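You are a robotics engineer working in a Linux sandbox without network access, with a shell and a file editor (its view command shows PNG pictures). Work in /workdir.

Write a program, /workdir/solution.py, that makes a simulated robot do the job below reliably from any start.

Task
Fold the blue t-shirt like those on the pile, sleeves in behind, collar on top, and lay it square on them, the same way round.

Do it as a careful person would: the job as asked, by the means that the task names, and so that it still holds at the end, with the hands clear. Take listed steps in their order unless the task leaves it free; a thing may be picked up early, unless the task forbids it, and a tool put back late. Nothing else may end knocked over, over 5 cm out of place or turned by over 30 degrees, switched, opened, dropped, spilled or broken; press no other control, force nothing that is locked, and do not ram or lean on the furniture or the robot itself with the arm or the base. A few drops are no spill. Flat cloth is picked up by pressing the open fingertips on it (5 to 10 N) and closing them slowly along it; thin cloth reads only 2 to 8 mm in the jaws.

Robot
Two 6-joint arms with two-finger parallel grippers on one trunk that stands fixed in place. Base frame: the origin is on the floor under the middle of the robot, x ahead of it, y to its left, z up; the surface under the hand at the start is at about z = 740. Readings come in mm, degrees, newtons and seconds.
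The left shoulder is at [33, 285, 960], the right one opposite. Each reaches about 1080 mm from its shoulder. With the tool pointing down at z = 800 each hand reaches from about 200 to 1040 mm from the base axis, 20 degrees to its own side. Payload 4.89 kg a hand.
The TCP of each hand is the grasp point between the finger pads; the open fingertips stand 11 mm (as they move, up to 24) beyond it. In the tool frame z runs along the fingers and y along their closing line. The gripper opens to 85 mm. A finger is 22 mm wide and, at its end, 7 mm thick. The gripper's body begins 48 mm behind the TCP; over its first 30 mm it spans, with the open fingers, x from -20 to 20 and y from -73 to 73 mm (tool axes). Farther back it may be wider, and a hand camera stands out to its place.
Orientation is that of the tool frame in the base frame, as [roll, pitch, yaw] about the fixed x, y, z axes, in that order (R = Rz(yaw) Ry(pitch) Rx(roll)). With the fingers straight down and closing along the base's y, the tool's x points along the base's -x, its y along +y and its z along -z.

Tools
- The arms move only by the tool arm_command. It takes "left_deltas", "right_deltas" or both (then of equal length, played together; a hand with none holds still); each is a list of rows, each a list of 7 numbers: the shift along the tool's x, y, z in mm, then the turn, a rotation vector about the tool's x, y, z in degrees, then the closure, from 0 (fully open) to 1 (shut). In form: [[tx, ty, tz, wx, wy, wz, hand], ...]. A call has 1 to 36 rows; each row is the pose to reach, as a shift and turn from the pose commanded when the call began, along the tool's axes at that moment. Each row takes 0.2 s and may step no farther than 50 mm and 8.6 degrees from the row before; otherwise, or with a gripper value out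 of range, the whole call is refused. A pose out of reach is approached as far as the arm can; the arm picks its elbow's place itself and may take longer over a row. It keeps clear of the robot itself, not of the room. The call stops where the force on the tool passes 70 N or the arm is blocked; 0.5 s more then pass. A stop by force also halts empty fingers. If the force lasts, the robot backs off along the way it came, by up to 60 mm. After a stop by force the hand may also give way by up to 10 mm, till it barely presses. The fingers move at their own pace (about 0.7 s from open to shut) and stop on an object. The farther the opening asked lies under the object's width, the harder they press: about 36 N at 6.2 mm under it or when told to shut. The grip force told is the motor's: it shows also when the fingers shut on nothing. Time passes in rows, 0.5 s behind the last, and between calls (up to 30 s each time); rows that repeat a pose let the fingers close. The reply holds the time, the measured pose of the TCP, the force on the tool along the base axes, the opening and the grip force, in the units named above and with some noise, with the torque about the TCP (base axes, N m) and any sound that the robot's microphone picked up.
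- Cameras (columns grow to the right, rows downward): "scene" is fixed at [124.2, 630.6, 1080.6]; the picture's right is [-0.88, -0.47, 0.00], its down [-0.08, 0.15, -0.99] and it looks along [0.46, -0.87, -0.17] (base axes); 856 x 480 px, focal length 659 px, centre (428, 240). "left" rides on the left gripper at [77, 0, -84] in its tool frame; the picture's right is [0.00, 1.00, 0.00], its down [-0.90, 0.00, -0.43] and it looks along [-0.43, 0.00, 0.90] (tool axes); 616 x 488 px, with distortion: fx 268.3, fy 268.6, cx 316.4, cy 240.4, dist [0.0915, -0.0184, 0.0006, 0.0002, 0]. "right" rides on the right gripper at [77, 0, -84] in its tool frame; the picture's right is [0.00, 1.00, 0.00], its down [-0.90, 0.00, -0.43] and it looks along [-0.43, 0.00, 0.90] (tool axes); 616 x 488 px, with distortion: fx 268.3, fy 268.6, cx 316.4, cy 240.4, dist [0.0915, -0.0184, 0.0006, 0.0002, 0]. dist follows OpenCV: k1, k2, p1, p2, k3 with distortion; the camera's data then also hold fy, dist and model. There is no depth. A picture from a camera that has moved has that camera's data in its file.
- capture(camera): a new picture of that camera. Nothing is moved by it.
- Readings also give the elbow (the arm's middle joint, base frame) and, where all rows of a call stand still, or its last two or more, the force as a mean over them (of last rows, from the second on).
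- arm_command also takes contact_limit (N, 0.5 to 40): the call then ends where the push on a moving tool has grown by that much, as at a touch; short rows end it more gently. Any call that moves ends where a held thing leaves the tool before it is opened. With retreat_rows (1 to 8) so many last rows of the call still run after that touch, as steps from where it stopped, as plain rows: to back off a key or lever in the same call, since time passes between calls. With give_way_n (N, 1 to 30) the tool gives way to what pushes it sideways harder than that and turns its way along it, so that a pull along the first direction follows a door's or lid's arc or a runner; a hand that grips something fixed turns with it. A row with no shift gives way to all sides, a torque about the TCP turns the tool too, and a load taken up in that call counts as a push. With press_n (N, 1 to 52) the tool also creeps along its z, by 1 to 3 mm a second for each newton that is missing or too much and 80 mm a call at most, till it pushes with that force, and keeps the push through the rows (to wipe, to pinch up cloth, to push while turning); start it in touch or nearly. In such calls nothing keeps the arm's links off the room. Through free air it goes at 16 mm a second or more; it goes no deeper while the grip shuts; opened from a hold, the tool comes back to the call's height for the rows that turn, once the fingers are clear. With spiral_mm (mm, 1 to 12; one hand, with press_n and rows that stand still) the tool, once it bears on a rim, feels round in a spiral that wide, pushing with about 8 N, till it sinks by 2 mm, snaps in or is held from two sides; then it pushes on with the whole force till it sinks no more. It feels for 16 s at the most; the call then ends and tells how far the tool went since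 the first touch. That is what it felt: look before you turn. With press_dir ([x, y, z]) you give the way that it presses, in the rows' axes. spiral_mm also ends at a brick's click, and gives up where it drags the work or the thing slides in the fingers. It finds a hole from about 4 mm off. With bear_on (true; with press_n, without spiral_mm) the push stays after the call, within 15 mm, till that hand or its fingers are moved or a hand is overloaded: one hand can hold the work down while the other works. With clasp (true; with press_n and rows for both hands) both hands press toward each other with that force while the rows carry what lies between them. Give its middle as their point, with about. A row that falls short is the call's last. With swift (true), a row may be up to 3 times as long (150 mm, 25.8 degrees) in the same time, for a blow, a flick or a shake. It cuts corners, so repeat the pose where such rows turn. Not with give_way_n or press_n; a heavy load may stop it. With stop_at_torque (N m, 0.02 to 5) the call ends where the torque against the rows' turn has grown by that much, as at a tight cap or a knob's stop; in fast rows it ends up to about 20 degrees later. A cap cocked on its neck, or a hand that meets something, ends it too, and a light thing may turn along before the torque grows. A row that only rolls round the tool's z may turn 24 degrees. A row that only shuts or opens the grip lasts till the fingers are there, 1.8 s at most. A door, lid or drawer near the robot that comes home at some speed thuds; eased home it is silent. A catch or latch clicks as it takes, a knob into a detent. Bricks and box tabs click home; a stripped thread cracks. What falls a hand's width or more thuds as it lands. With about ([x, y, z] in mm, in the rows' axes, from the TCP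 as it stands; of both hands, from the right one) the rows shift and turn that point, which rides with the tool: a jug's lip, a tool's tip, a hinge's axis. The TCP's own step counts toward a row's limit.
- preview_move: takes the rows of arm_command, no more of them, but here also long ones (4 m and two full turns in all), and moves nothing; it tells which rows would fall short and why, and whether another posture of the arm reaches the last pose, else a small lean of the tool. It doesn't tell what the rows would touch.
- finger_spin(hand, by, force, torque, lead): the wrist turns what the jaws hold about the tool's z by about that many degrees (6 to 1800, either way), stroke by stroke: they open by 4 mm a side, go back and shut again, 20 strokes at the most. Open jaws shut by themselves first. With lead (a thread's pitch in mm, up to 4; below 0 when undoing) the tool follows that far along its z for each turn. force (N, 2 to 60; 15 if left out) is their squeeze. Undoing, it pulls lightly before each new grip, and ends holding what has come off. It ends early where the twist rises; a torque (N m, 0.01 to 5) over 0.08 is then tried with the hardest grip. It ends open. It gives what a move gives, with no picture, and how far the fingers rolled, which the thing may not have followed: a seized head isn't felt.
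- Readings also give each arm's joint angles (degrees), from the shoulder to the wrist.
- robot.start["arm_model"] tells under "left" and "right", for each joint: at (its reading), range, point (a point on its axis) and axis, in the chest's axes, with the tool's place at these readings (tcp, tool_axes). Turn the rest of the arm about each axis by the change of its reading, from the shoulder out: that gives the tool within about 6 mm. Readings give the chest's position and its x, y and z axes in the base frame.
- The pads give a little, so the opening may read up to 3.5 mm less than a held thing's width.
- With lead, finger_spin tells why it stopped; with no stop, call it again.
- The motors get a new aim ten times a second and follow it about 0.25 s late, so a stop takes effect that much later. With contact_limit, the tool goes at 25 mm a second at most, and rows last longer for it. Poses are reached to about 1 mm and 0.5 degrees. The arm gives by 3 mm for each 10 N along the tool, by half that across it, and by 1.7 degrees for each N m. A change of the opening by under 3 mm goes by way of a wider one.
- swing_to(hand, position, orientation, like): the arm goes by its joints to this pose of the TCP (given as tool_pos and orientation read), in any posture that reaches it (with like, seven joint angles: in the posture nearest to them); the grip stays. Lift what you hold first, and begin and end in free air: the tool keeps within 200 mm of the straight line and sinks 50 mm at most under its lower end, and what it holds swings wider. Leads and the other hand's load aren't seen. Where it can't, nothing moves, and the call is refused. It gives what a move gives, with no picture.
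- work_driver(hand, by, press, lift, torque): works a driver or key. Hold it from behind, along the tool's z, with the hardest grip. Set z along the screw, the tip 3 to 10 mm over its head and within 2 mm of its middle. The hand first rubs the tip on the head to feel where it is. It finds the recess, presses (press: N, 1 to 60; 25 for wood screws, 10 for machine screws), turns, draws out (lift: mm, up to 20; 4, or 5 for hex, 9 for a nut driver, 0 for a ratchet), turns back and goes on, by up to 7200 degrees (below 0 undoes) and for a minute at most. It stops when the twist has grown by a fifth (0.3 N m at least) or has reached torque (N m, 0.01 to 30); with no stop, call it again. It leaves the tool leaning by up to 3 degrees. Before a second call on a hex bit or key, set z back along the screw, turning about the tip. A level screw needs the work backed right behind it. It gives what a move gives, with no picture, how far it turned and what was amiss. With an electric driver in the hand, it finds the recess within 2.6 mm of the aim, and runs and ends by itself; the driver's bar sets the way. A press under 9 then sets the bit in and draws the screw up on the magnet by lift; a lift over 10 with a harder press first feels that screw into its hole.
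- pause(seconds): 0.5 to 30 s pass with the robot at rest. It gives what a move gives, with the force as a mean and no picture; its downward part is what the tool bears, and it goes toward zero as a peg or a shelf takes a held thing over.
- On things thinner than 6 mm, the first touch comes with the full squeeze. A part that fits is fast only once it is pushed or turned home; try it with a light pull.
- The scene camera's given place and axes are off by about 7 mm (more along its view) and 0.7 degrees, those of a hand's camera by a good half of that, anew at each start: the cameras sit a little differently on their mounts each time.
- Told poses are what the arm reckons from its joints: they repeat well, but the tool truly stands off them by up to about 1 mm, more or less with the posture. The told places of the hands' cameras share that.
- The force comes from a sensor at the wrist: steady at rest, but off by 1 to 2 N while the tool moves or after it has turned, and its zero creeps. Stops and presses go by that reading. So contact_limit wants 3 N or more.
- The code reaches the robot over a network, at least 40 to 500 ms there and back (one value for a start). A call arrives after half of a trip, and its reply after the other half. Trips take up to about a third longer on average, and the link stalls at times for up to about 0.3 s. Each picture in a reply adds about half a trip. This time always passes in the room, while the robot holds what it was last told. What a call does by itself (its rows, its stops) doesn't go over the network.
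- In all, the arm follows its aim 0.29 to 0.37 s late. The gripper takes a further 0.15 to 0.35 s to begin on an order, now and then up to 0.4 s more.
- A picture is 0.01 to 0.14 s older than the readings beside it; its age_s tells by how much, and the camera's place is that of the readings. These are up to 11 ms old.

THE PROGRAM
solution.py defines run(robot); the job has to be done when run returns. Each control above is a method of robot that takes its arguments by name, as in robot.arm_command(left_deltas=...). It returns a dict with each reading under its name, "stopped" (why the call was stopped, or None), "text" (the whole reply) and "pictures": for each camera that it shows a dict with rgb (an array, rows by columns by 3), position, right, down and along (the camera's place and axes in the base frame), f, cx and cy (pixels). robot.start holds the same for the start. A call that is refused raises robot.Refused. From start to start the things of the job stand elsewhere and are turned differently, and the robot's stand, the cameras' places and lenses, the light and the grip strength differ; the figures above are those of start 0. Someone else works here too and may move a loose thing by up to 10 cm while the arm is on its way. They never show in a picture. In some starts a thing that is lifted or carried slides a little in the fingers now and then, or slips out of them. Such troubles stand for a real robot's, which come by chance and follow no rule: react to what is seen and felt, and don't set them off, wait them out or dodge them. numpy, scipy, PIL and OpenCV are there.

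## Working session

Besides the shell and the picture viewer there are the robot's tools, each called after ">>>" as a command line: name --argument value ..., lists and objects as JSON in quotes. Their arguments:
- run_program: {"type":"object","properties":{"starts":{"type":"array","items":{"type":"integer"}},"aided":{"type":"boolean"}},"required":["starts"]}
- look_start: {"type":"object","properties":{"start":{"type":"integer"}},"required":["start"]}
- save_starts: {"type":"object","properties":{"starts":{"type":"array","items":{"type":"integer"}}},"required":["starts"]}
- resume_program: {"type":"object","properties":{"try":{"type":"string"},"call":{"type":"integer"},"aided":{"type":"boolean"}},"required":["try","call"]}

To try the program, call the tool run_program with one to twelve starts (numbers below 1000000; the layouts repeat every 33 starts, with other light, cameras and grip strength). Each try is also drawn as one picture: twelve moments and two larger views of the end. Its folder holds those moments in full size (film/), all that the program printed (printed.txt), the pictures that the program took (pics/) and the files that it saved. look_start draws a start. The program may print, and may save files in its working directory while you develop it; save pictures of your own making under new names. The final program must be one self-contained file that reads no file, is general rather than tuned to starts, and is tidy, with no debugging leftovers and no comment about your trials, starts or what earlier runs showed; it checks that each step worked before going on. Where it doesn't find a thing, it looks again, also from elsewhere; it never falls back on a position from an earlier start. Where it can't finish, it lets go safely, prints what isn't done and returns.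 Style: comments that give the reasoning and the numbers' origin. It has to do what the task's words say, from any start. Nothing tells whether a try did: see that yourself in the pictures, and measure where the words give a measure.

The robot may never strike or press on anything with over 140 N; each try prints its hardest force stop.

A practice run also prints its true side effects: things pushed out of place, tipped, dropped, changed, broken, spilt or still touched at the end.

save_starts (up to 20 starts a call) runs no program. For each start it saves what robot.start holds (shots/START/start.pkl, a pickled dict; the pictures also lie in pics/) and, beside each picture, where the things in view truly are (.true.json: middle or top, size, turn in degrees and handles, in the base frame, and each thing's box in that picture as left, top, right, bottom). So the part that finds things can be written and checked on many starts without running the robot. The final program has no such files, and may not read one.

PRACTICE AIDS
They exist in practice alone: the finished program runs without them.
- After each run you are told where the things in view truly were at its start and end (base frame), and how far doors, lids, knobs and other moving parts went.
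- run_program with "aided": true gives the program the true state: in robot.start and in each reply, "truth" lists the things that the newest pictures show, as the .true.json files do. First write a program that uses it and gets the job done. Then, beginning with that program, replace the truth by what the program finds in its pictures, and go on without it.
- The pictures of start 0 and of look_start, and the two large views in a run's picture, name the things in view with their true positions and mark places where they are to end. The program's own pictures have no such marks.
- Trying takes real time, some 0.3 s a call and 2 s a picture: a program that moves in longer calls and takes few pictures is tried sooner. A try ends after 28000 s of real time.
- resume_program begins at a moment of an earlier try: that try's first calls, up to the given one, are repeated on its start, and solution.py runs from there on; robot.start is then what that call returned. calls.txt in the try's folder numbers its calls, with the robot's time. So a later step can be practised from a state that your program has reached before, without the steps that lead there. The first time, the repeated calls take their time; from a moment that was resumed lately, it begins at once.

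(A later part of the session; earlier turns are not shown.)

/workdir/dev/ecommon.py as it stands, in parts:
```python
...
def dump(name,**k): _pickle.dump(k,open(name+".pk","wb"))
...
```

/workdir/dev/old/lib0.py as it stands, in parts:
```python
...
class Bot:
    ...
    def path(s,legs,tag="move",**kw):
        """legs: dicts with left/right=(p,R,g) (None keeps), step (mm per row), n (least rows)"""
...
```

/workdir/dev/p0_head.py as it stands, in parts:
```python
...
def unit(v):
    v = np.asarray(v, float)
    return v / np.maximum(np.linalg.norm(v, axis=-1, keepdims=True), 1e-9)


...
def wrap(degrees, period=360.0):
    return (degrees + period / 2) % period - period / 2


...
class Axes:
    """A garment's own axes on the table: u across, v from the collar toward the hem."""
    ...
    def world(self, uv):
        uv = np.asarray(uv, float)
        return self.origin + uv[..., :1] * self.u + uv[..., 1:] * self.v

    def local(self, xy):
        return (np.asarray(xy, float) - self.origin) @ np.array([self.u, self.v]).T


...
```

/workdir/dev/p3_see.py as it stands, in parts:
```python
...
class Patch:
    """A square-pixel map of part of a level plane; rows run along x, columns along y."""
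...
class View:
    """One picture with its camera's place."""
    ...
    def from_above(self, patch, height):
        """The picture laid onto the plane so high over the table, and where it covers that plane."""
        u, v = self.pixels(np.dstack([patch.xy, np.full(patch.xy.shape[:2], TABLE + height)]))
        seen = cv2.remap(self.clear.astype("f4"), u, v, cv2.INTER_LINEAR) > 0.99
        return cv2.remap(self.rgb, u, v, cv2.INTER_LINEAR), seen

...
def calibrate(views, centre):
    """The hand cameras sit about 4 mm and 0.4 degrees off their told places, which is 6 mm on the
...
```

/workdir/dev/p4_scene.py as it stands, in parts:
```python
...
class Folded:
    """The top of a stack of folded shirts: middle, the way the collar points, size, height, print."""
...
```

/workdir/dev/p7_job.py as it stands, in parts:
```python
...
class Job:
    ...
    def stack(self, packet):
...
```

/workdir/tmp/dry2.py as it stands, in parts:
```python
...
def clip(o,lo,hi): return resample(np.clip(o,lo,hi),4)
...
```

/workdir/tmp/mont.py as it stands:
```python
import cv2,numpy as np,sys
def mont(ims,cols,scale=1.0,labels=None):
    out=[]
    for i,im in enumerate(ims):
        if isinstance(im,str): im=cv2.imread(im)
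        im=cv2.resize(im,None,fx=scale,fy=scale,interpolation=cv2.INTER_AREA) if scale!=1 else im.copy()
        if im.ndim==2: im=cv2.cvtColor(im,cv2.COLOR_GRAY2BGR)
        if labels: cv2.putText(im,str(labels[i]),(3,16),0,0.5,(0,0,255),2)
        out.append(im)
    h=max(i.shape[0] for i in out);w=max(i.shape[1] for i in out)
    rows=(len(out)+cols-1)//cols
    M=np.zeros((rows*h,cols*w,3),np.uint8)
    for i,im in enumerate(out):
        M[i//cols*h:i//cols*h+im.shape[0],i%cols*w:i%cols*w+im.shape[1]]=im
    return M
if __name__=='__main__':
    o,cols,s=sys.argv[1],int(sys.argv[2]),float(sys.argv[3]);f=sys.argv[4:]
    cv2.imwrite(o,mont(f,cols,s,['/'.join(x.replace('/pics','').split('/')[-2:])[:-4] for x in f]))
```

>>> run_program --starts '[693,694,695,696,697,698,699,700,701,702,703,704]'

```text
start 693: the program ran to its end; ended at 425 s after 198 calls; force stops 0; side effects: none; picture: runs/042_start693/film.png
truly, at the start (base frame, mm): blue t-shirt middle [524.0, -29.0, 766.0], its own corners (two of the hem, then the upper outer ends) [[538.0, -41.0, 741.0], [527.0, 25.0, 741.0], [520.0, 66.0, 745.0], [559.0, -121.0, 741.0]], the middle of its top edge [565.0, 79.0, 741.0], 24% lying open; folded blue t-shirt middle [499.0, 308.0, 792.0], turned -93.0 degrees; folded blue t-shirt middle [503.0, 299.0, 771.0], turned -92.0 degrees; folded blue t-shirt middle [508.0, 303.0, 750.0], turned -95.0 degrees; touch-up case middle [785.0, -445.0, 755.0], turned -90.0 degrees
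truly, at the end (base frame, mm): blue t-shirt middle [487.0, 310.0, 818.0], its own corners (two of the hem, then the upper outer ends) [[567.0, 356.0, 809.0], [537.0, 261.0, 805.0], [542.0, 335.0, 816.0], [529.0, 287.0, 820.0]], the middle of its top edge [617.0, 300.0, 801.0], 29% lying open; folded blue t-shirt middle [499.0, 308.0, 792.0], turned -93.0 degrees; folded blue t-shirt middle [503.0, 299.0, 771.0], turned -92.0 degrees; folded blue t-shirt middle [508.0, 303.0, 750.0], turned -95.0 degrees; touch-up case middle [785.0, -445.0, 755.0], turned -90.0 degrees
The shirt lies folded on the pile.

start 694: the program ran to its end; ended at 339 s after 158 calls; force stops 0; side effects: none; picture: runs/042_start694/film.png
truly, at the start (base frame, mm): blue t-shirt middle [464.0, -84.0, 766.0], its own corners (two of the hem, then the upper outer ends) [[480.0, -95.0, 741.0], [461.0, -31.0, 741.0], [447.0, 9.0, 745.0], [511.0, -171.0, 741.0]], the middle of its top edge [490.0, 28.0, 741.0], 24% lying open; folded blue t-shirt middle [423.0, 244.0, 792.0], turned -101.0 degrees; folded blue t-shirt middle [425.0, 229.0, 771.0], turned -100.0 degrees; touch-up case middle [685.0, -495.0, 755.0], turned -90.0 degrees; folded blue t-shirt middle [431.0, 236.0, 750.0], turned -103.0 degrees; cream jar middle [685.0, -652.0, 758.0], turned -90.0 degrees; shoe brush middle [575.0, -645.0, 757.0], turned 2.0 degrees
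truly, at the end (base frame, mm): blue t-shirt middle [408.0, 246.0, 815.0], its own corners (two of the hem, then the upper outer ends) [[487.0, 278.0, 812.0], [479.0, 195.0, 812.0], [468.0, 293.0, 818.0], [439.0, 197.0, 821.0]], the middle of its top edge [532.0, 219.0, 807.0], 29% lying open; folded blue t-shirt middle [423.0, 244.0, 792.0], turned -101.0 degrees; folded blue t-shirt middle [425.0, 229.0, 771.0], turned -100.0 degrees; touch-up case middle [685.0, -495.0, 755.0], turned -90.0 degrees; folded blue t-shirt middle [431.0, 236.0, 750.0], turned -103.0 degrees; cream jar middle [685.0, -652.0, 758.0], turned -90.0 degrees; shoe brush middle [575.0, -645.0, 757.0], turned 2.0 degrees
The shirt lies folded on the pile.

start 695: the program ran to its end; ended at 514 s after 187 calls; force stops 0; side effects: none; picture: runs/042_start695/film.png
truly, at the start (base frame, mm): blue t-shirt middle [785.0, -289.0, 766.0], its own corners (two of the hem, then the upper outer ends) [[801.0, -279.0, 741.0], [735.0, -269.0, 741.0], [693.0, -264.0, 745.0], [884.0, -284.0, 741.0]], the middle of its top edge [696.0, -217.0, 741.0], 24% lying open; folded blue t-shirt middle [607.0, -45.0, 792.0], turned -50.0 degrees; folded blue t-shirt middle [616.0, -51.0, 771.0], turned -49.0 degrees; folded blue t-shirt middle [618.0, -44.0, 750.0], turned -52.0 degrees
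truly, at the end (base frame, mm): blue t-shirt middle [599.0, -54.0, 817.0], its own corners (two of the hem, then the upper outer ends) [[630.0, 27.0, 814.0], [702.0, -41.0, 804.0], [636.0, 20.0, 819.0], [654.0, -67.0, 818.0]], the middle of its top edge [681.0, 27.0, 806.0], 27% lying open; folded blue t-shirt middle [607.0, -45.0, 792.0], turned -50.0 degrees; folded blue t-shirt middle [616.0, -51.0, 771.0], turned -49.0 degrees; folded blue t-shirt middle [618.0, -44.0, 750.0], turned -52.0 degrees
The shirt lies folded on the pile.

start 696: the program ran to its end; ended at 269 s after 130 calls; force stops 0; side effects: none; picture: runs/042_start696/film.png
truly, at the start (base frame, mm): blue t-shirt middle [517.0, 12.0, 766.0], its own corners (two of the hem, then the upper outer ends) [[534.0, 3.0, 741.0], [508.0, 65.0, 741.0], [491.0, 103.0, 745.0], [573.0, -69.0, 741.0]], the middle of its top edge [531.0, 126.0, 741.0], 24% lying open; folded blue t-shirt middle [591.0, 350.0, 792.0], turned -94.0 degrees; folded blue t-shirt middle [594.0, 340.0, 771.0], turned -93.0 degrees; folded blue t-shirt middle [600.0, 344.0, 750.0], turned -96.0 degrees; touch-up case middle [785.0, -395.0, 755.0], turned -90.0 degrees
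truly, at the end (base frame, mm): blue t-shirt middle [576.0, 349.0, 816.0], its own corners (two of the hem, then the upper outer ends) [[644.0, 385.0, 815.0], [636.0, 308.0, 814.0], [633.0, 374.0, 818.0], [620.0, 311.0, 820.0]], the middle of its top edge [705.0, 341.0, 803.0], 31% lying open; folded blue t-shirt middle [591.0, 350.0, 792.0], turned -94.0 degrees; folded blue t-shirt middle [594.0, 340.0, 771.0], turned -93.0 degrees; folded blue t-shirt middle [600.0, 344.0, 750.0], turned -96.0 degrees; touch-up case middle [785.0, -395.0, 755.0], turned -90.0 degrees
The shirt lies folded on the pile.

start 697: the program ran to its end; ended at 427 s after 174 calls; force stops 0; side effects: none; picture: runs/042_start697/film.png
truly, at the start (base frame, mm): blue t-shirt middle [478.0, -126.0, 766.0], its own corners (two of the hem, then the upper outer ends) [[496.0, -130.0, 741.0], [456.0, -77.0, 741.0], [430.0, -44.0, 745.0], [552.0, -192.0, 741.0]], the middle of its top edge [465.0, -12.0, 741.0], 24% lying open; folded blue t-shirt middle [462.0, 179.0, 792.0], turned -95.0 degrees; touch-up case middle [735.0, -545.0, 755.0], turned -90.0 degrees; folded blue t-shirt middle [465.0, 169.0, 771.0], turned -93.0 degrees; folded blue t-shirt middle [471.0, 173.0, 750.0], turned -96.0 degrees; cream jar middle [735.0, -702.0, 758.0], turned -90.0 degrees; shoe brush middle [625.0, -695.0, 757.0], turned 2.0 degrees
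truly, at the end (base frame, mm): blue t-shirt middle [444.0, 181.0, 815.0], its own corners (two of the hem, then the upper outer ends) [[514.0, 201.0, 813.0], [524.0, 133.0, 812.0], [501.0, 214.0, 814.0], [479.0, 159.0, 816.0]], the middle of its top edge [567.0, 175.0, 804.0], 29% lying open; folded blue t-shirt middle [462.0, 179.0, 792.0], turned -95.0 degrees; touch-up case middle [735.0, -545.0, 755.0], turned -90.0 degrees; folded blue t-shirt middle [471.0, 173.0, 750.0], turned -96.0 degrees; cream jar middle [735.0, -702.0, 758.0], turned -90.0 degrees; shoe brush middle [625.0, -695.0, 757.0], turned 2.0 degrees
The shirt lies folded on the pile.

start 698: the program ran to its end; ended at 399 s after 191 calls; force stops 0; side effects: none; picture: runs/042_start698/film.png
truly, at the start (base frame, mm): blue t-shirt middle [486.0, -219.0, 766.0], its own corners (two of the hem, then the upper outer ends) [[504.0, -224.0, 741.0], [465.0, -170.0, 741.0], [439.0, -137.0, 745.0], [559.0, -285.0, 741.0]], the middle of its top edge [473.0, -105.0, 741.0], 24% lying open; folded blue t-shirt middle [539.0, 84.0, 792.0], turned -107.0 degrees; folded blue t-shirt middle [539.0, 73.0, 771.0], turned -106.0 degrees; folded blue t-shirt middle [546.0, 79.0, 750.0], turned -109.0 degrees; touch-up case middle [685.0, -645.0, 755.0], turned -90.0 degrees
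truly, at the end (base frame, mm): blue t-shirt middle [523.0, 88.0, 815.0], its own corners (two of the hem, then the upper outer ends) [[608.0, 122.0, 808.0], [580.0, 7.0, 814.0], [574.0, 110.0, 815.0], [555.0, 41.0, 814.0]], the middle of its top edge [646.0, 54.0, 804.0], 30% lying open; folded blue t-shirt middle [539.0, 84.0, 792.0], turned -107.0 degrees; folded blue t-shirt middle [539.0, 73.0, 771.0], turned -106.0 degrees; folded blue t-shirt middle [546.0, 79.0, 750.0], turned -109.0 degrees; touch-up case middle [685.0, -645.0, 755.0], turned -90.0 degrees
The shirt lies folded on the pile.

start 699: the program ran to its end; ended at 322 s after 131 calls; force stops 0; side effects: none; picture: runs/042_start699/film.png
truly, at the start (base frame, mm): blue t-shirt middle [558.0, -231.0, 766.0], its own corners (two of the hem, then the upper outer ends) [[576.0, -237.0, 741.0], [541.0, -180.0, 741.0], [518.0, -145.0, 745.0], [625.0, -303.0, 741.0]], the middle of its top edge [555.0, -116.0, 741.0], 24% lying open; folded blue t-shirt middle [512.0, 73.0, 792.0], turned -86.0 degrees; folded blue t-shirt middle [519.0, 70.0, 771.0], turned -85.0 degrees; folded blue t-shirt middle [524.0, 75.0, 750.0], turned -88.0 degrees
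truly, at the end (base frame, mm): blue t-shirt middle [499.0, 70.0, 814.0], its own corners (two of the hem, then the upper outer ends) [[575.0, 126.0, 808.0], [574.0, 42.0, 808.0], [541.0, 97.0, 811.0], [555.0, 47.0, 817.0]], the middle of its top edge [625.0, 83.0, 804.0], 31% lying open; folded blue t-shirt middle [512.0, 73.0, 792.0], turned -86.0 degrees; folded blue t-shirt middle [519.0, 70.0, 771.0], turned -85.0 degrees; folded blue t-shirt middle [524.0, 75.0, 750.0], turned -88.0 degrees
The shirt lies folded on the pile.

start 700: the program ran to its end; ended at 384 s after 185 calls; force stops 0; side effects: none; picture: runs/042_start700/film.png
truly, at the start (base frame, mm): blue t-shirt middle [666.0, -31.0, 766.0], its own corners (two of the hem, then the upper outer ends) [[682.0, -20.0, 741.0], [616.0, -13.0, 741.0], [574.0, -9.0, 745.0], [765.0, -22.0, 741.0]], the middle of its top edge [574.0, 38.0, 741.0], 24% lying open; folded blue t-shirt middle [508.0, 252.0, 792.0], turned -38.0 degrees; folded blue t-shirt middle [513.0, 255.0, 771.0], turned -37.0 degrees
truly, at the end (base frame, mm): blue t-shirt middle [501.0, 244.0, 816.0], its own corners (two of the hem, then the upper outer ends) [[508.0, 325.0, 807.0], [558.0, 300.0, 804.0], [510.0, 311.0, 811.0], [534.0, 252.0, 822.0]], the middle of its top edge [571.0, 348.0, 804.0], 29% lying open; folded blue t-shirt middle [508.0, 251.0, 792.0], turned -38.0 degrees; folded blue t-shirt middle [513.0, 255.0, 771.0], turned -37.0 degrees; folded blue t-shirt middle [513.0, 263.0, 750.0], turned -40.0 degrees
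The shirt lies folded on the pile.

start 701: the program ran to its end; ended at 356 s after 163 calls; force stops 0; side effects: none; picture: runs/042_start701/film.png
truly, at the start (base frame, mm): blue t-shirt middle [501.0, -63.0, 766.0], its own corners (two of the hem, then the upper outer ends) [[518.0, -72.0, 741.0], [494.0, -10.0, 741.0], [478.0, 29.0, 745.0], [555.0, -146.0, 741.0]], the middle of its top edge [519.0, 50.0, 741.0], 24% lying open; folded blue t-shirt middle [567.0, 228.0, 792.0], turned -93.0 degrees; folded blue t-shirt middle [570.0, 219.0, 771.0], turned -92.0 degrees; folded blue t-shirt middle [575.0, 223.0, 750.0], turned -95.0 degrees; touch-up case middle [735.0, -495.0, 755.0], turned -90.0 degrees
truly, at the end (base frame, mm): blue t-shirt middle [550.0, 222.0, 817.0], its own corners (two of the hem, then the upper outer ends) [[625.0, 223.0, 807.0], [613.0, 208.0, 812.0], [594.0, 263.0, 823.0], [575.0, 173.0, 822.0]], the middle of its top edge [680.0, 215.0, 804.0], 29% lying open; folded blue t-shirt middle [567.0, 228.0, 792.0], turned -93.0 degrees; folded blue t-shirt middle [570.0, 219.0, 771.0], turned -92.0 degrees; folded blue t-shirt middle [575.0, 223.0, 750.0], turned -95.0 degrees; touch-up case middle [735.0, -495.0, 755.0], turned -90.0 degrees
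The shirt lies folded on the pile.

start 702: the program ran to its end; ended at 361 s after 169 calls; force stops 0; side effects: none; picture: runs/042_start702/film.png
truly, at the start (base frame, mm): blue t-shirt middle [660.0, -90.0, 766.0], its own corners (two of the hem, then the upper outer ends) [[677.0, -97.0, 741.0], [646.0, -39.0, 741.0], [625.0, -2.0, 745.0], [723.0, -166.0, 741.0]], the middle of its top edge [663.0, 24.0, 741.0], 24% lying open; folded blue t-shirt middle [668.0, 249.0, 792.0], turned -95.0 degrees; folded blue t-shirt middle [671.0, 238.0, 771.0], turned -94.0 degrees; folded blue t-shirt middle [677.0, 242.0, 750.0], turned -97.0 degrees
truly, at the end (base frame, mm): blue t-shirt middle [657.0, 250.0, 816.0], its own corners (two of the hem, then the upper outer ends) [[734.0, 277.0, 809.0], [731.0, 191.0, 808.0], [722.0, 291.0, 815.0], [680.0, 215.0, 828.0]], the middle of its top edge [780.0, 241.0, 804.0], 29% lying open; folded blue t-shirt middle [668.0, 249.0, 792.0], turned -95.0 degrees; folded blue t-shirt middle [671.0, 238.0, 771.0], turned -94.0 degrees; folded blue t-shirt middle [677.0, 242.0, 750.0], turned -97.0 degrees
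The shirt lies folded on the pile.

start 703: the program ran to its end; ended at 1074 s after 420 calls; force stops 0; side effects: none; picture: runs/042_start703/film.png
truly, at the start (base frame, mm): blue t-shirt middle [780.0, -110.0, 766.0], its own corners (two of the hem, then the upper outer ends) [[798.0, -106.0, 741.0], [739.0, -76.0, 741.0], [701.0, -58.0, 745.0], [875.0, -136.0, 741.0]], the middle of its top edge [717.0, -14.0, 741.0], 23% lying open; folded blue t-shirt middle [575.0, 135.0, 792.0], turned -61.0 degrees; folded blue t-shirt middle [583.0, 128.0, 771.0], turned -60.0 degrees; folded blue t-shirt middle [583.0, 137.0, 750.0], turned -63.0 degrees
truly, at the end (base frame, mm): blue t-shirt middle [563.0, 129.0, 815.0], its own corners (two of the hem, then the upper outer ends) [[618.0, 187.0, 808.0], [663.0, 76.0, 804.0], [583.0, 187.0, 818.0], [620.0, 113.0, 821.0]], the middle of its top edge [673.0, 196.0, 802.0], 32% lying open; folded blue t-shirt middle [573.0, 134.0, 792.0], turned -62.0 degrees; folded blue t-shirt middle [583.0, 128.0, 771.0], turned -60.0 degrees; folded blue t-shirt middle [583.0, 137.0, 750.0], turned -63.0 degrees
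Setback: cloth sticks out by over 15 mm.
Setback: the cloth could not be pinched.
Not done: cloth sticks out by over 15 mm.

start 704: the program ran to its end; ended at 429 s after 200 calls; force stops 0; side effects: none; picture: runs/042_start704/film.png
truly, at the start (base frame, mm): blue t-shirt middle [367.0, -36.0, 766.0], its own corners (two of the hem, then the upper outer ends) [[386.0, -37.0, 741.0], [338.0, 8.0, 741.0], [306.0, 36.0, 745.0], [452.0, -88.0, 741.0]], the middle of its top edge [334.0, 74.0, 741.0], 24% lying open; folded blue t-shirt middle [381.0, 264.0, 792.0], turned -83.0 degrees; folded blue t-shirt middle [387.0, 263.0, 771.0], turned -82.0 degrees; touch-up case middle [635.0, -445.0, 755.0], turned -90.0 degrees; folded blue t-shirt middle [392.0, 268.0, 750.0], turned -85.0 degrees
truly, at the end (base frame, mm): blue t-shirt middle [363.0, 259.0, 816.0], its own corners (two of the hem, then the upper outer ends) [[416.0, 320.0, 808.0], [440.0, 236.0, 811.0], [385.0, 273.0, 818.0], [404.0, 231.0, 823.0]], the middle of its top edge [497.0, 272.0, 803.0], 31% lying open; folded blue t-shirt middle [381.0, 264.0, 792.0], turned -83.0 degrees; touch-up case middle [635.0, -445.0, 755.0], turned -90.0 degrees; folded blue t-shirt middle [392.0, 268.0, 750.0], turned -85.0 degrees
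Setback: a move fell short (out of reach).
Setback: the loose shirt is not to be seen.
Setback: no loose shirt is to be seen beside the pile.
Setback: no loose shirt is to be seen beside the pile.
Not done: the shirt is not folded and stacked.
```

```bash
cd /workdir/runs; ls 042_start704/pics | tail -70 | grep png | tr '\n' ' '; ls 042_start704/film; cat 042_start704/pics/$(ls 042_start704/pics | grep json | tail -1); sed -n 125,150p 042_start704/calls.txt | cut -c1-200; cat ../dev/load.py
```

```text
145_right.png 158_left.png 159_right.png 178_left.png 179_right.png 181_left.png 182_right.png 184_left.png 185_right.png 187_left.png 188_right.png 192_left.png 193_right.png 196_left.png 197_right.png 199_left.png 200_right.png 204_left.png 205_right.png 208_left.png 209_right.png 211_left.png 212_right.png 216_left.png 217_right.png 220_left.png 221_right.png 223_left.png 224_right.png 228_left.png 229_right.png 232_left.png 233_right.png 235_left.png 236_right.png 00_0s.png
01_25s.png
02_52s.png
03_75s.png
04_103s.png
05_125s.png
06_159s.png
07_188s.png
08_239s.png
09_298s.png
10_354s.png
11_429s.png
{"position": [435.0, 104.0, 1211.5], "right": [0.8387, 0.5446, 0.002], "down": [0.5245, -0.8088, 0.2659], "along": [0.1464, -0.2219, -0.964], "f": 268.3, "cx": 316.4, "cy": 240.4, "fy": 268.6, "dist": [0.0915, -0.0184, 0.0006, 0.0002, 0], "model": "radial", "age_s": 0.099}125 273.3 s arm_command
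126 275.2 s arm_command
127 275.5 s capture
128 276.0 s capture
129 282.5 s arm_command
130 283.8 s pause
131 285.6 s arm_command
132 287.6 s arm_command
133 289.7 s arm_command
134 293.4 s arm_command
135 297.6 s arm_command
136 302.6 s arm_command
137 304.9 s arm_command
138 306.5 s arm_command
139 307.6 s arm_command
140 309.4 s arm_command
141 317.1 s arm_command
142 320.8 s arm_command
143 323.0 s arm_command
144 323.3 s capture
145 323.7 s capture
146 325.9 s arm_command
147 326.2 s capture
148 326.6 s capture
149 328.6 s arm_command
150 328.8 s capture
import glob,pickle,sys,time
sys.path[:0]=['/workdir/tmp']
from mont import mont
for _f in sorted(glob.glob('/workdir/dev/p[0-9]_*.py')): exec(compile(open(_f).read(),_f,'exec'))
def cap(run,c): return pickle.load(open(glob.glob(f'/workdir/runs/{run}/c{int(c):03d}_*.pkl')[0],'rb'))
def V(run,c,corr=None):
    p=cap(run,c); return View(p,p['camera'],corr[p['camera']] if corr else np.zeros(6))
def start(s): return pickle.load(open(f'/workdir/shots/{s}/start.pkl','rb'))
np.set_printoptions(precision=2,suppress=True,linewidth=180)
```

```bash
cd /workdir/tmp; cat > fin.py <<'EOF'
"""fin.py out px cols picks run_startN[:k]...: last views of tidy runs, from above, with the true pile (k: pictures to skip at the end)"""
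exec(open('/workdir/dev/load.py').read())
import json,os
def pics(r): return [f for f in sorted(glob.glob(f'/workdir/runs/{r}/pics/*.png')) if 'scene' not in f and '/000_' not in f]
def P(f,corr=None):
    cam=f.split('_')[-1][:-4]; return View(dict(json.load(open(f[:-3]+'json')),rgb=cv2.imread(f)[...,::-1].copy()),cam,corr[cam] if corr else np.zeros(6))
def true_pile(n): return max([t for f in glob.glob(f'/workdir/shots/{n%33}/pics/*.true.json') for t in json.load(open(f))['things'] if t['name'].startswith('folded')],key=lambda t:t['centre'][2])
def cal(r):
    f=f'/workdir/tmp/corr_{r}.pk'
    if not os.path.exists(f): pickle.dump(calibrate([P(g) for g in pics(r)[:12]],np.array(true_pile(int(r.split('start')[1]))['centre'][:2])-(0,150)),open(f,'wb'))
    return pickle.load(open(f,'rb'))
if __name__=='__main__':
  px,cols=int(sys.argv[2]),int(sys.argv[3]); picks=sys.argv[4].split(',')
  class Q:
    def __init__(s,A,half): t=np.linspace(-half,half,px); s.half=half; s.xy=A.world(np.stack(np.meshgrid(-t,t),-1))
    def px(s,uv): return np.rint((np.array(uv)*[-1,1]/s.half+1)/2*(px-1)).astype('i4')
  ims=[];L=[]
  for r in sys.argv[5:]:
    r,_,k0=r.partition(':'); n=int(r.split('start')[1]); t=true_pile(n); F=pics(r); F=F[:len(F)-int(k0 or 0)]; corr=cal(r); A=Axes(t['centre'][:2],t['yaw']+90); q=Q(A,170)
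    vs=[P(f,corr) for f in F[-4:]]; f=Folded(vs,A.origin); u,v=A.local(f.outline).T
    print(n,'size',f.size.round(),'edges off',(np.array([np.percentile(u,95),-np.percentile(u,5),-v.min(),v.max()])-[94.5,94.5,114.5,114.5]).round(),'ang %.1f'%wrap(f.axes.collar-A.collar),'h',f.height)
    for k in picks:
        im=vs[int(k)].from_above(q,75)[0].copy(); g=np.percentile(im[...,2],90); im=(np.clip(im/g,0,1.05)**1.6*228).astype('u1')
        for g,col in((0,(255,0,0)),(15,(255,255,0))): cv2.polylines(im,[q.px(np.array([(1,1),(1,-1),(-1,-1),(-1,1)])*[94.5+g,114.5+g])],True,col,1)
        ims.append(im[...,::-1].copy()); L.append(str(n) if k==picks[0] else '')
  cv2.imwrite(sys.argv[1],mont(ims,cols,1,L))
EOF
sed -n 150,165p ../runs/042_start704/calls.txt | tr '\n' ';'; rm -f a.png; python3 fin.py a.png 300 6 0,1 042_start{693..703} 042_start704:28
```

```text
150 328.8 s capture;151 329.2 s capture;152 331.0 s arm_command;153 331.3 s capture;154 331.7 s capture;155 334.5 s arm_command;156 338.4 s arm_command;157 338.6 s capture;158 339.0 s capture;159 342.4 s arm_command;160 344.3 s arm_command;161 344.7 s capture;162 345.1 s capture;163 347.8 s arm_command;164 348.0 s capture;165 348.4 s capture;693 size [179. 239.] edges off [-1. -7.  2.  7.] ang 1.0 h 91
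694 size [191. 237.] edges off [-1.  3. -0.  9.] ang 0.3 h 88
695 size [192. 220.] edges off [-4.  4. -9.  7.] ang 4.4 h 91
696 size [193. 231.] edges off [ 3.  1. -6.  7.] ang 1.2 h 91
697 size [195. 230.] edges off [ 3.  3. -7.  9.] ang 1.5 h 88
698 size [189. 229.] edges off [-1.  1. -6.  6.] ang 0.6 h 91
699 size [204. 233.] edges off [ 9.  5. -3.  7.] ang 0.5 h 88
700 size [191. 227.] edges off [ 1.  0. -3.  3.] ang 1.3 h 91
701 size [175. 227.] edges off [-11.  -2.  -5.   2.] ang -0.9 h 94
702 size [188. 224.] edges off [ 1. -2. -8.  2.] ang -0.3 h 94
703 size [195. 230.] edges off [ 4.  2. -4.  5.] ang 0.9 h 91
704 size [179. 275.] edges off [ -0.  38.  -1. -11.] ang 65.0 h 97
```

View /workdir/tmp/a.png

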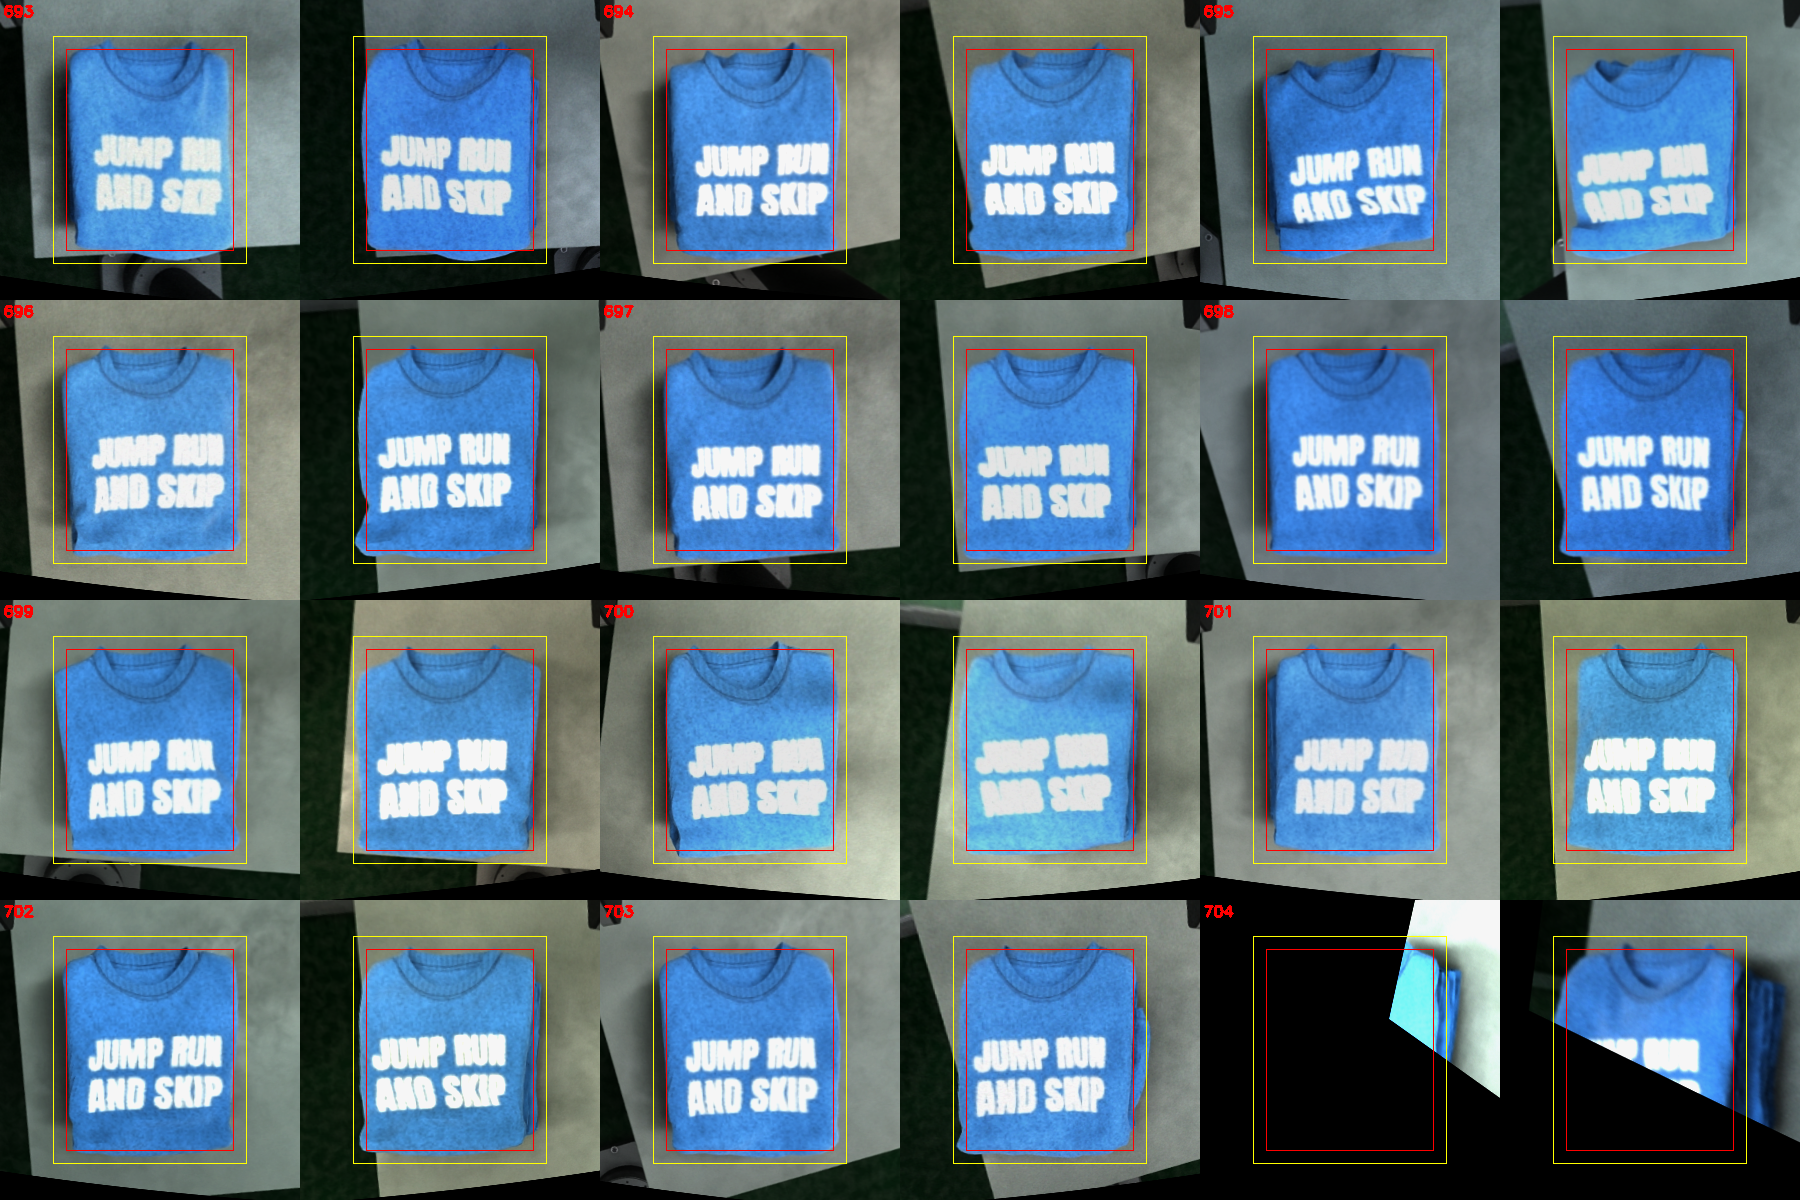

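View /workdir/runs/042_start704/film.png

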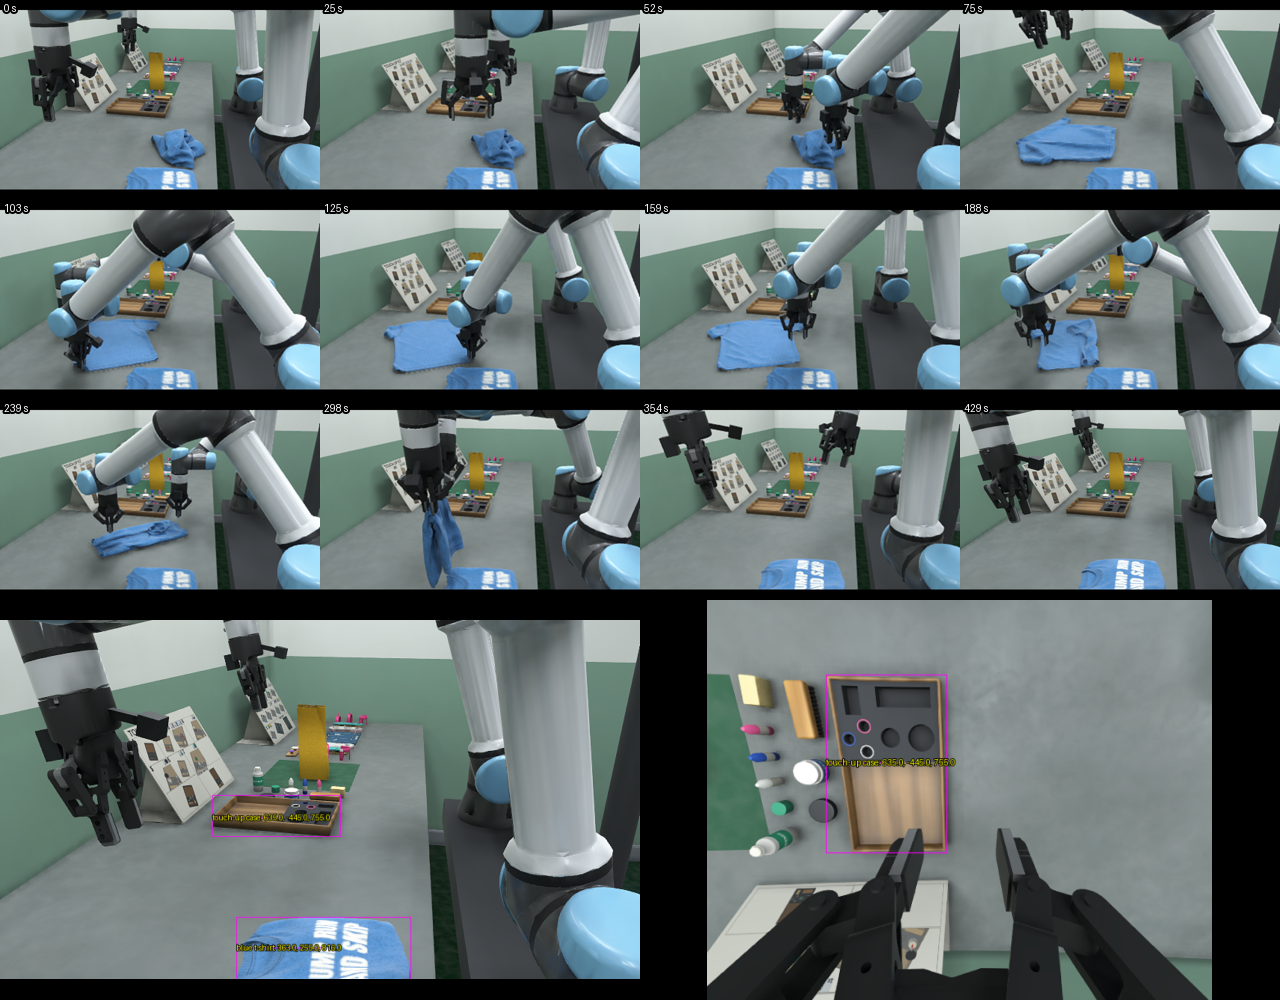

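View /workdir/runs/042_start703/film.png

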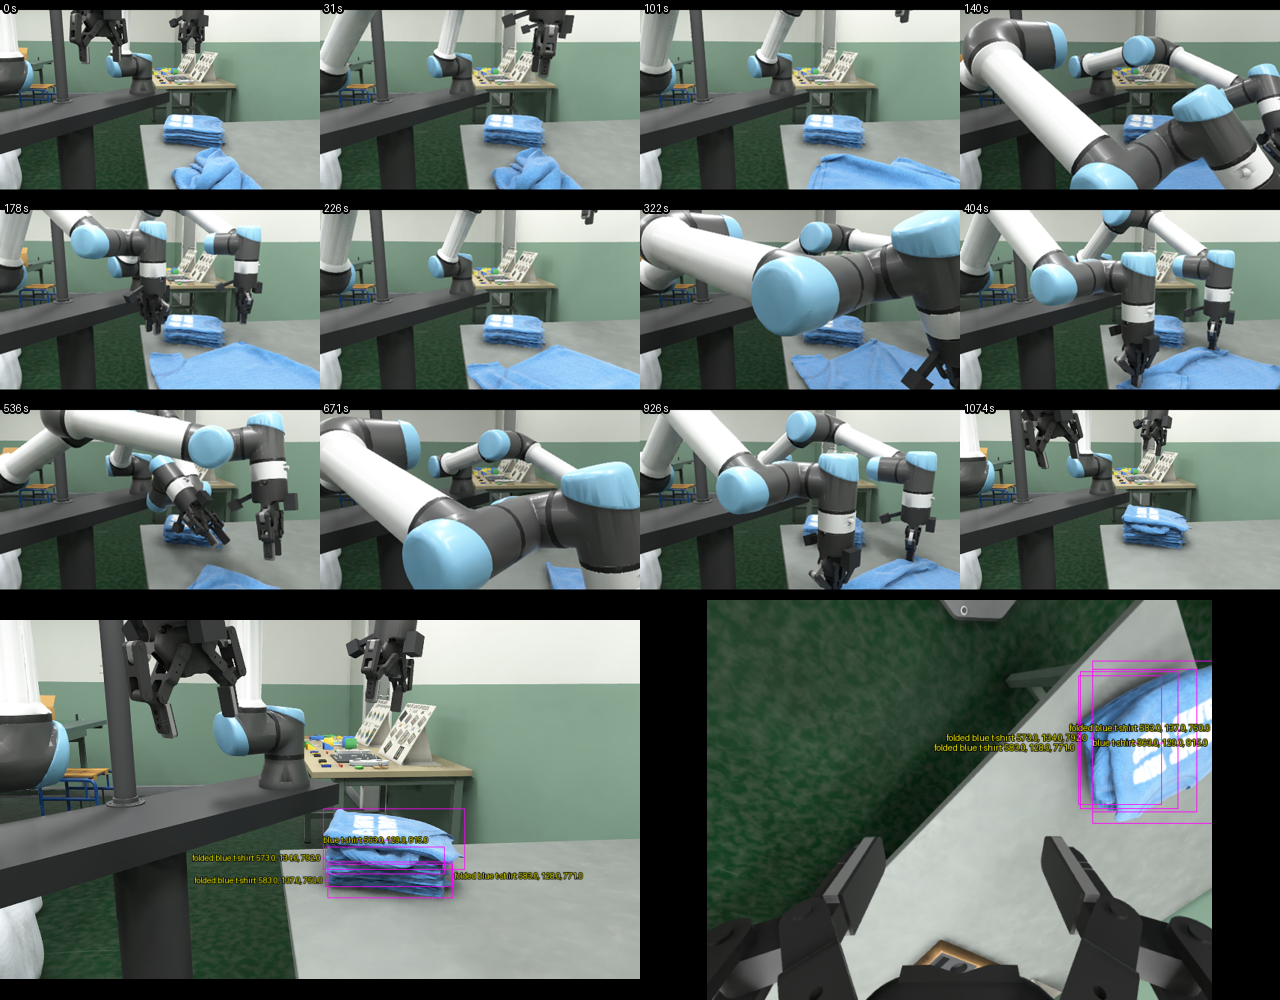

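```bash
cd /workdir/runs; grep -A16 '#hold stack' 041_start671/log.txt | cut -c1-210
```

```text
(no output)
```

```bash
cd /workdir/runs; grep -B7 -A10 '#hung' 041_start671/log.txt | grep -v capture | cut -c1-230; cd ../tmp; rm -f a.png; python3 fin.py a.png 300 4 0,1,2,3 042_start704 042_start703
```

```text
128 arm_c 23  t=298.7 w=1168 |L p 492 -72 859 f -2.9 -2.7 5.7 g 52.4 |R p 576 -168 858 f -0.8 3.2 7.8 g 52.4
129 pause 0 {'seconds': 0.5} t=300.1 w=1169 |L p 492 -72 859 f -3.0 -2.8 5.8 g 52.4 |R p 576 -168 859 f -0.3 3.4 7.6 g 52.4
130 arm_c 5  t=302.1 w=1174 |L p 493 -71 769 f -2.5 -2.5 6.3 g 52.4 |R p 574 -168 770 f -1.0 3.2 8.4 g 52.4
131 arm_c 6 {'press_n': 14.6, 'press_dir': [0.21132479645538865, -0.16972648886547353, 0.962566750610308]} t=304.3 w=1195 |L p 493 -71 770 f -2.7 -3.2 6.2 g 52.4 |R p 555 -184 772 f 2.1 5.6 15.1 g 7.8
132 arm_c 6 {'press_n': 12.8, 'press_dir': [0.06801529066524817, 0.17667466143853364, 0.9819164853699635]} t=306.6 w=1227 |L p 474 -87 772 f 0.4 -0.2 14.2 g 8.4 |R p 555 -184 772 f 0.9 5.6 15.1 g 7.8
#width [8.4, 7.8]
133 arm_c 13  t=310.2 w=1280 |L p 340 -197 1063 f -2.5 -2.4 4.7 g 8.4 |R p 427 -295 1064 f -0.8 3.8 7.1 g 7.1
#hung 133
134 arm_c 17  t=314.6 w=1328 |L p 485 340 1067 f -3.2 -4.3 6.7 g 8.1 |R p 501 211 1067 f -0.2 4.2 6.8 g 7.1
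#above 134
136 arm_c 16  t=319.4 w=1385 |L p 298 316 842 f -2.2 -3.7 10.2 g 8.1 |R p 311 188 840 f -0.3 3.0 10.1 g 7.8
#laid 136
137 arm_c 3  t=321.7 w=1409 |L p 283 314 844 f -3.0 -3.5 7.3 g 30.1 |R p 296 187 840 f 0.0 4.2 6.7 g 30.4
138 arm_c 5  t=323.7 w=1423 |L p 241 310 924 f -3.3 -3.4 7.0 g 30.1 |R p 252 181 924 f 0.3 3.5 6.1 g 30.4
139 arm_c 17  t=328.2 w=1425 |L p 430 366 1049 f -1.4 -1.8 2.6 g 30.1 |R p 453 172 1049 f -1.2 1.1 2.7 g 30.4
140 arm_c 1  t=330.4 w=1427 |L p 429 366 1049 f -1.4 -1.7 2.5 g 85.2 |R p 453 172 1049 f -1.5 1.1 2.7 g 84.9
704 size [195. 240.] edges off [ 2.  3. -1. 14.] ang 1.8 h 94
703 size [195. 230.] edges off [ 4.  2. -4.  5.] ang 0.9 h 91
```

View /workdir/tmp/a.png

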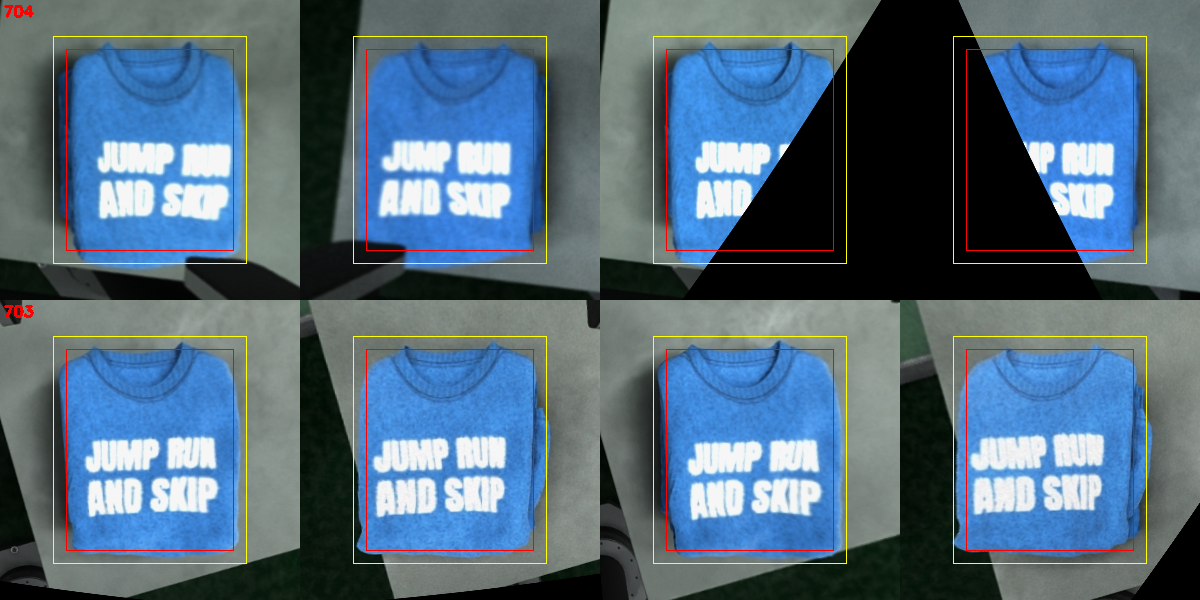

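```bash
cd /workdir/tmp; cat > looks.py <<'EOF'
"""looks.py out px cols run_startN [from to]: every look of a tidy run, from above"""
exec(open('/workdir/tmp/fin.py').read().split("if __name__")[0])
px,cols,r=int(sys.argv[2]),int(sys.argv[3]),sys.argv[4]; corr=cal(r); F=pics(r); t=true_pile(int(r.split('start')[1])); ims=[];L=[]
lo,hi=map(int,sys.argv[5:7]) if len(sys.argv)>5 else (0,999)
for a,b in zip(F[12::2],F[13::2]):
    k=int(os.path.basename(a)[:3])
    if not lo<=k<=hi: continue
    v=[P(a,corr),P(b,corr)]; c=[]
    for w in v:
        ray=w.axes@unit([0,-.28,1]); c.append((w.position+ray*(740-w.position[2])/ray[2])[:2])
    c=np.mean(c,0); pile=np.linalg.norm(c-t['centre'][:2])<60
    if pile and L and L[-1].endswith('p') and k-int(L[-1][:-1])<6: continue
    half=190 if pile else 330; im=v[1].from_above(Patch(c,half,2*half/px),60 if pile else 6)[0][:px,:px]; g=np.percentile(im[...,2],92); ims.append((np.clip(im/g,0,1.05)**1.8*228).astype('u1')[::-1,::-1,::-1].copy()); L.append(str(k)+'p'*int(pile))
cv2.imwrite(sys.argv[1],mont(ims,cols,1,L))
EOF
rm -f a.png; python3 looks.py a.png 230 8 042_start703
```

```text
(no output)
```

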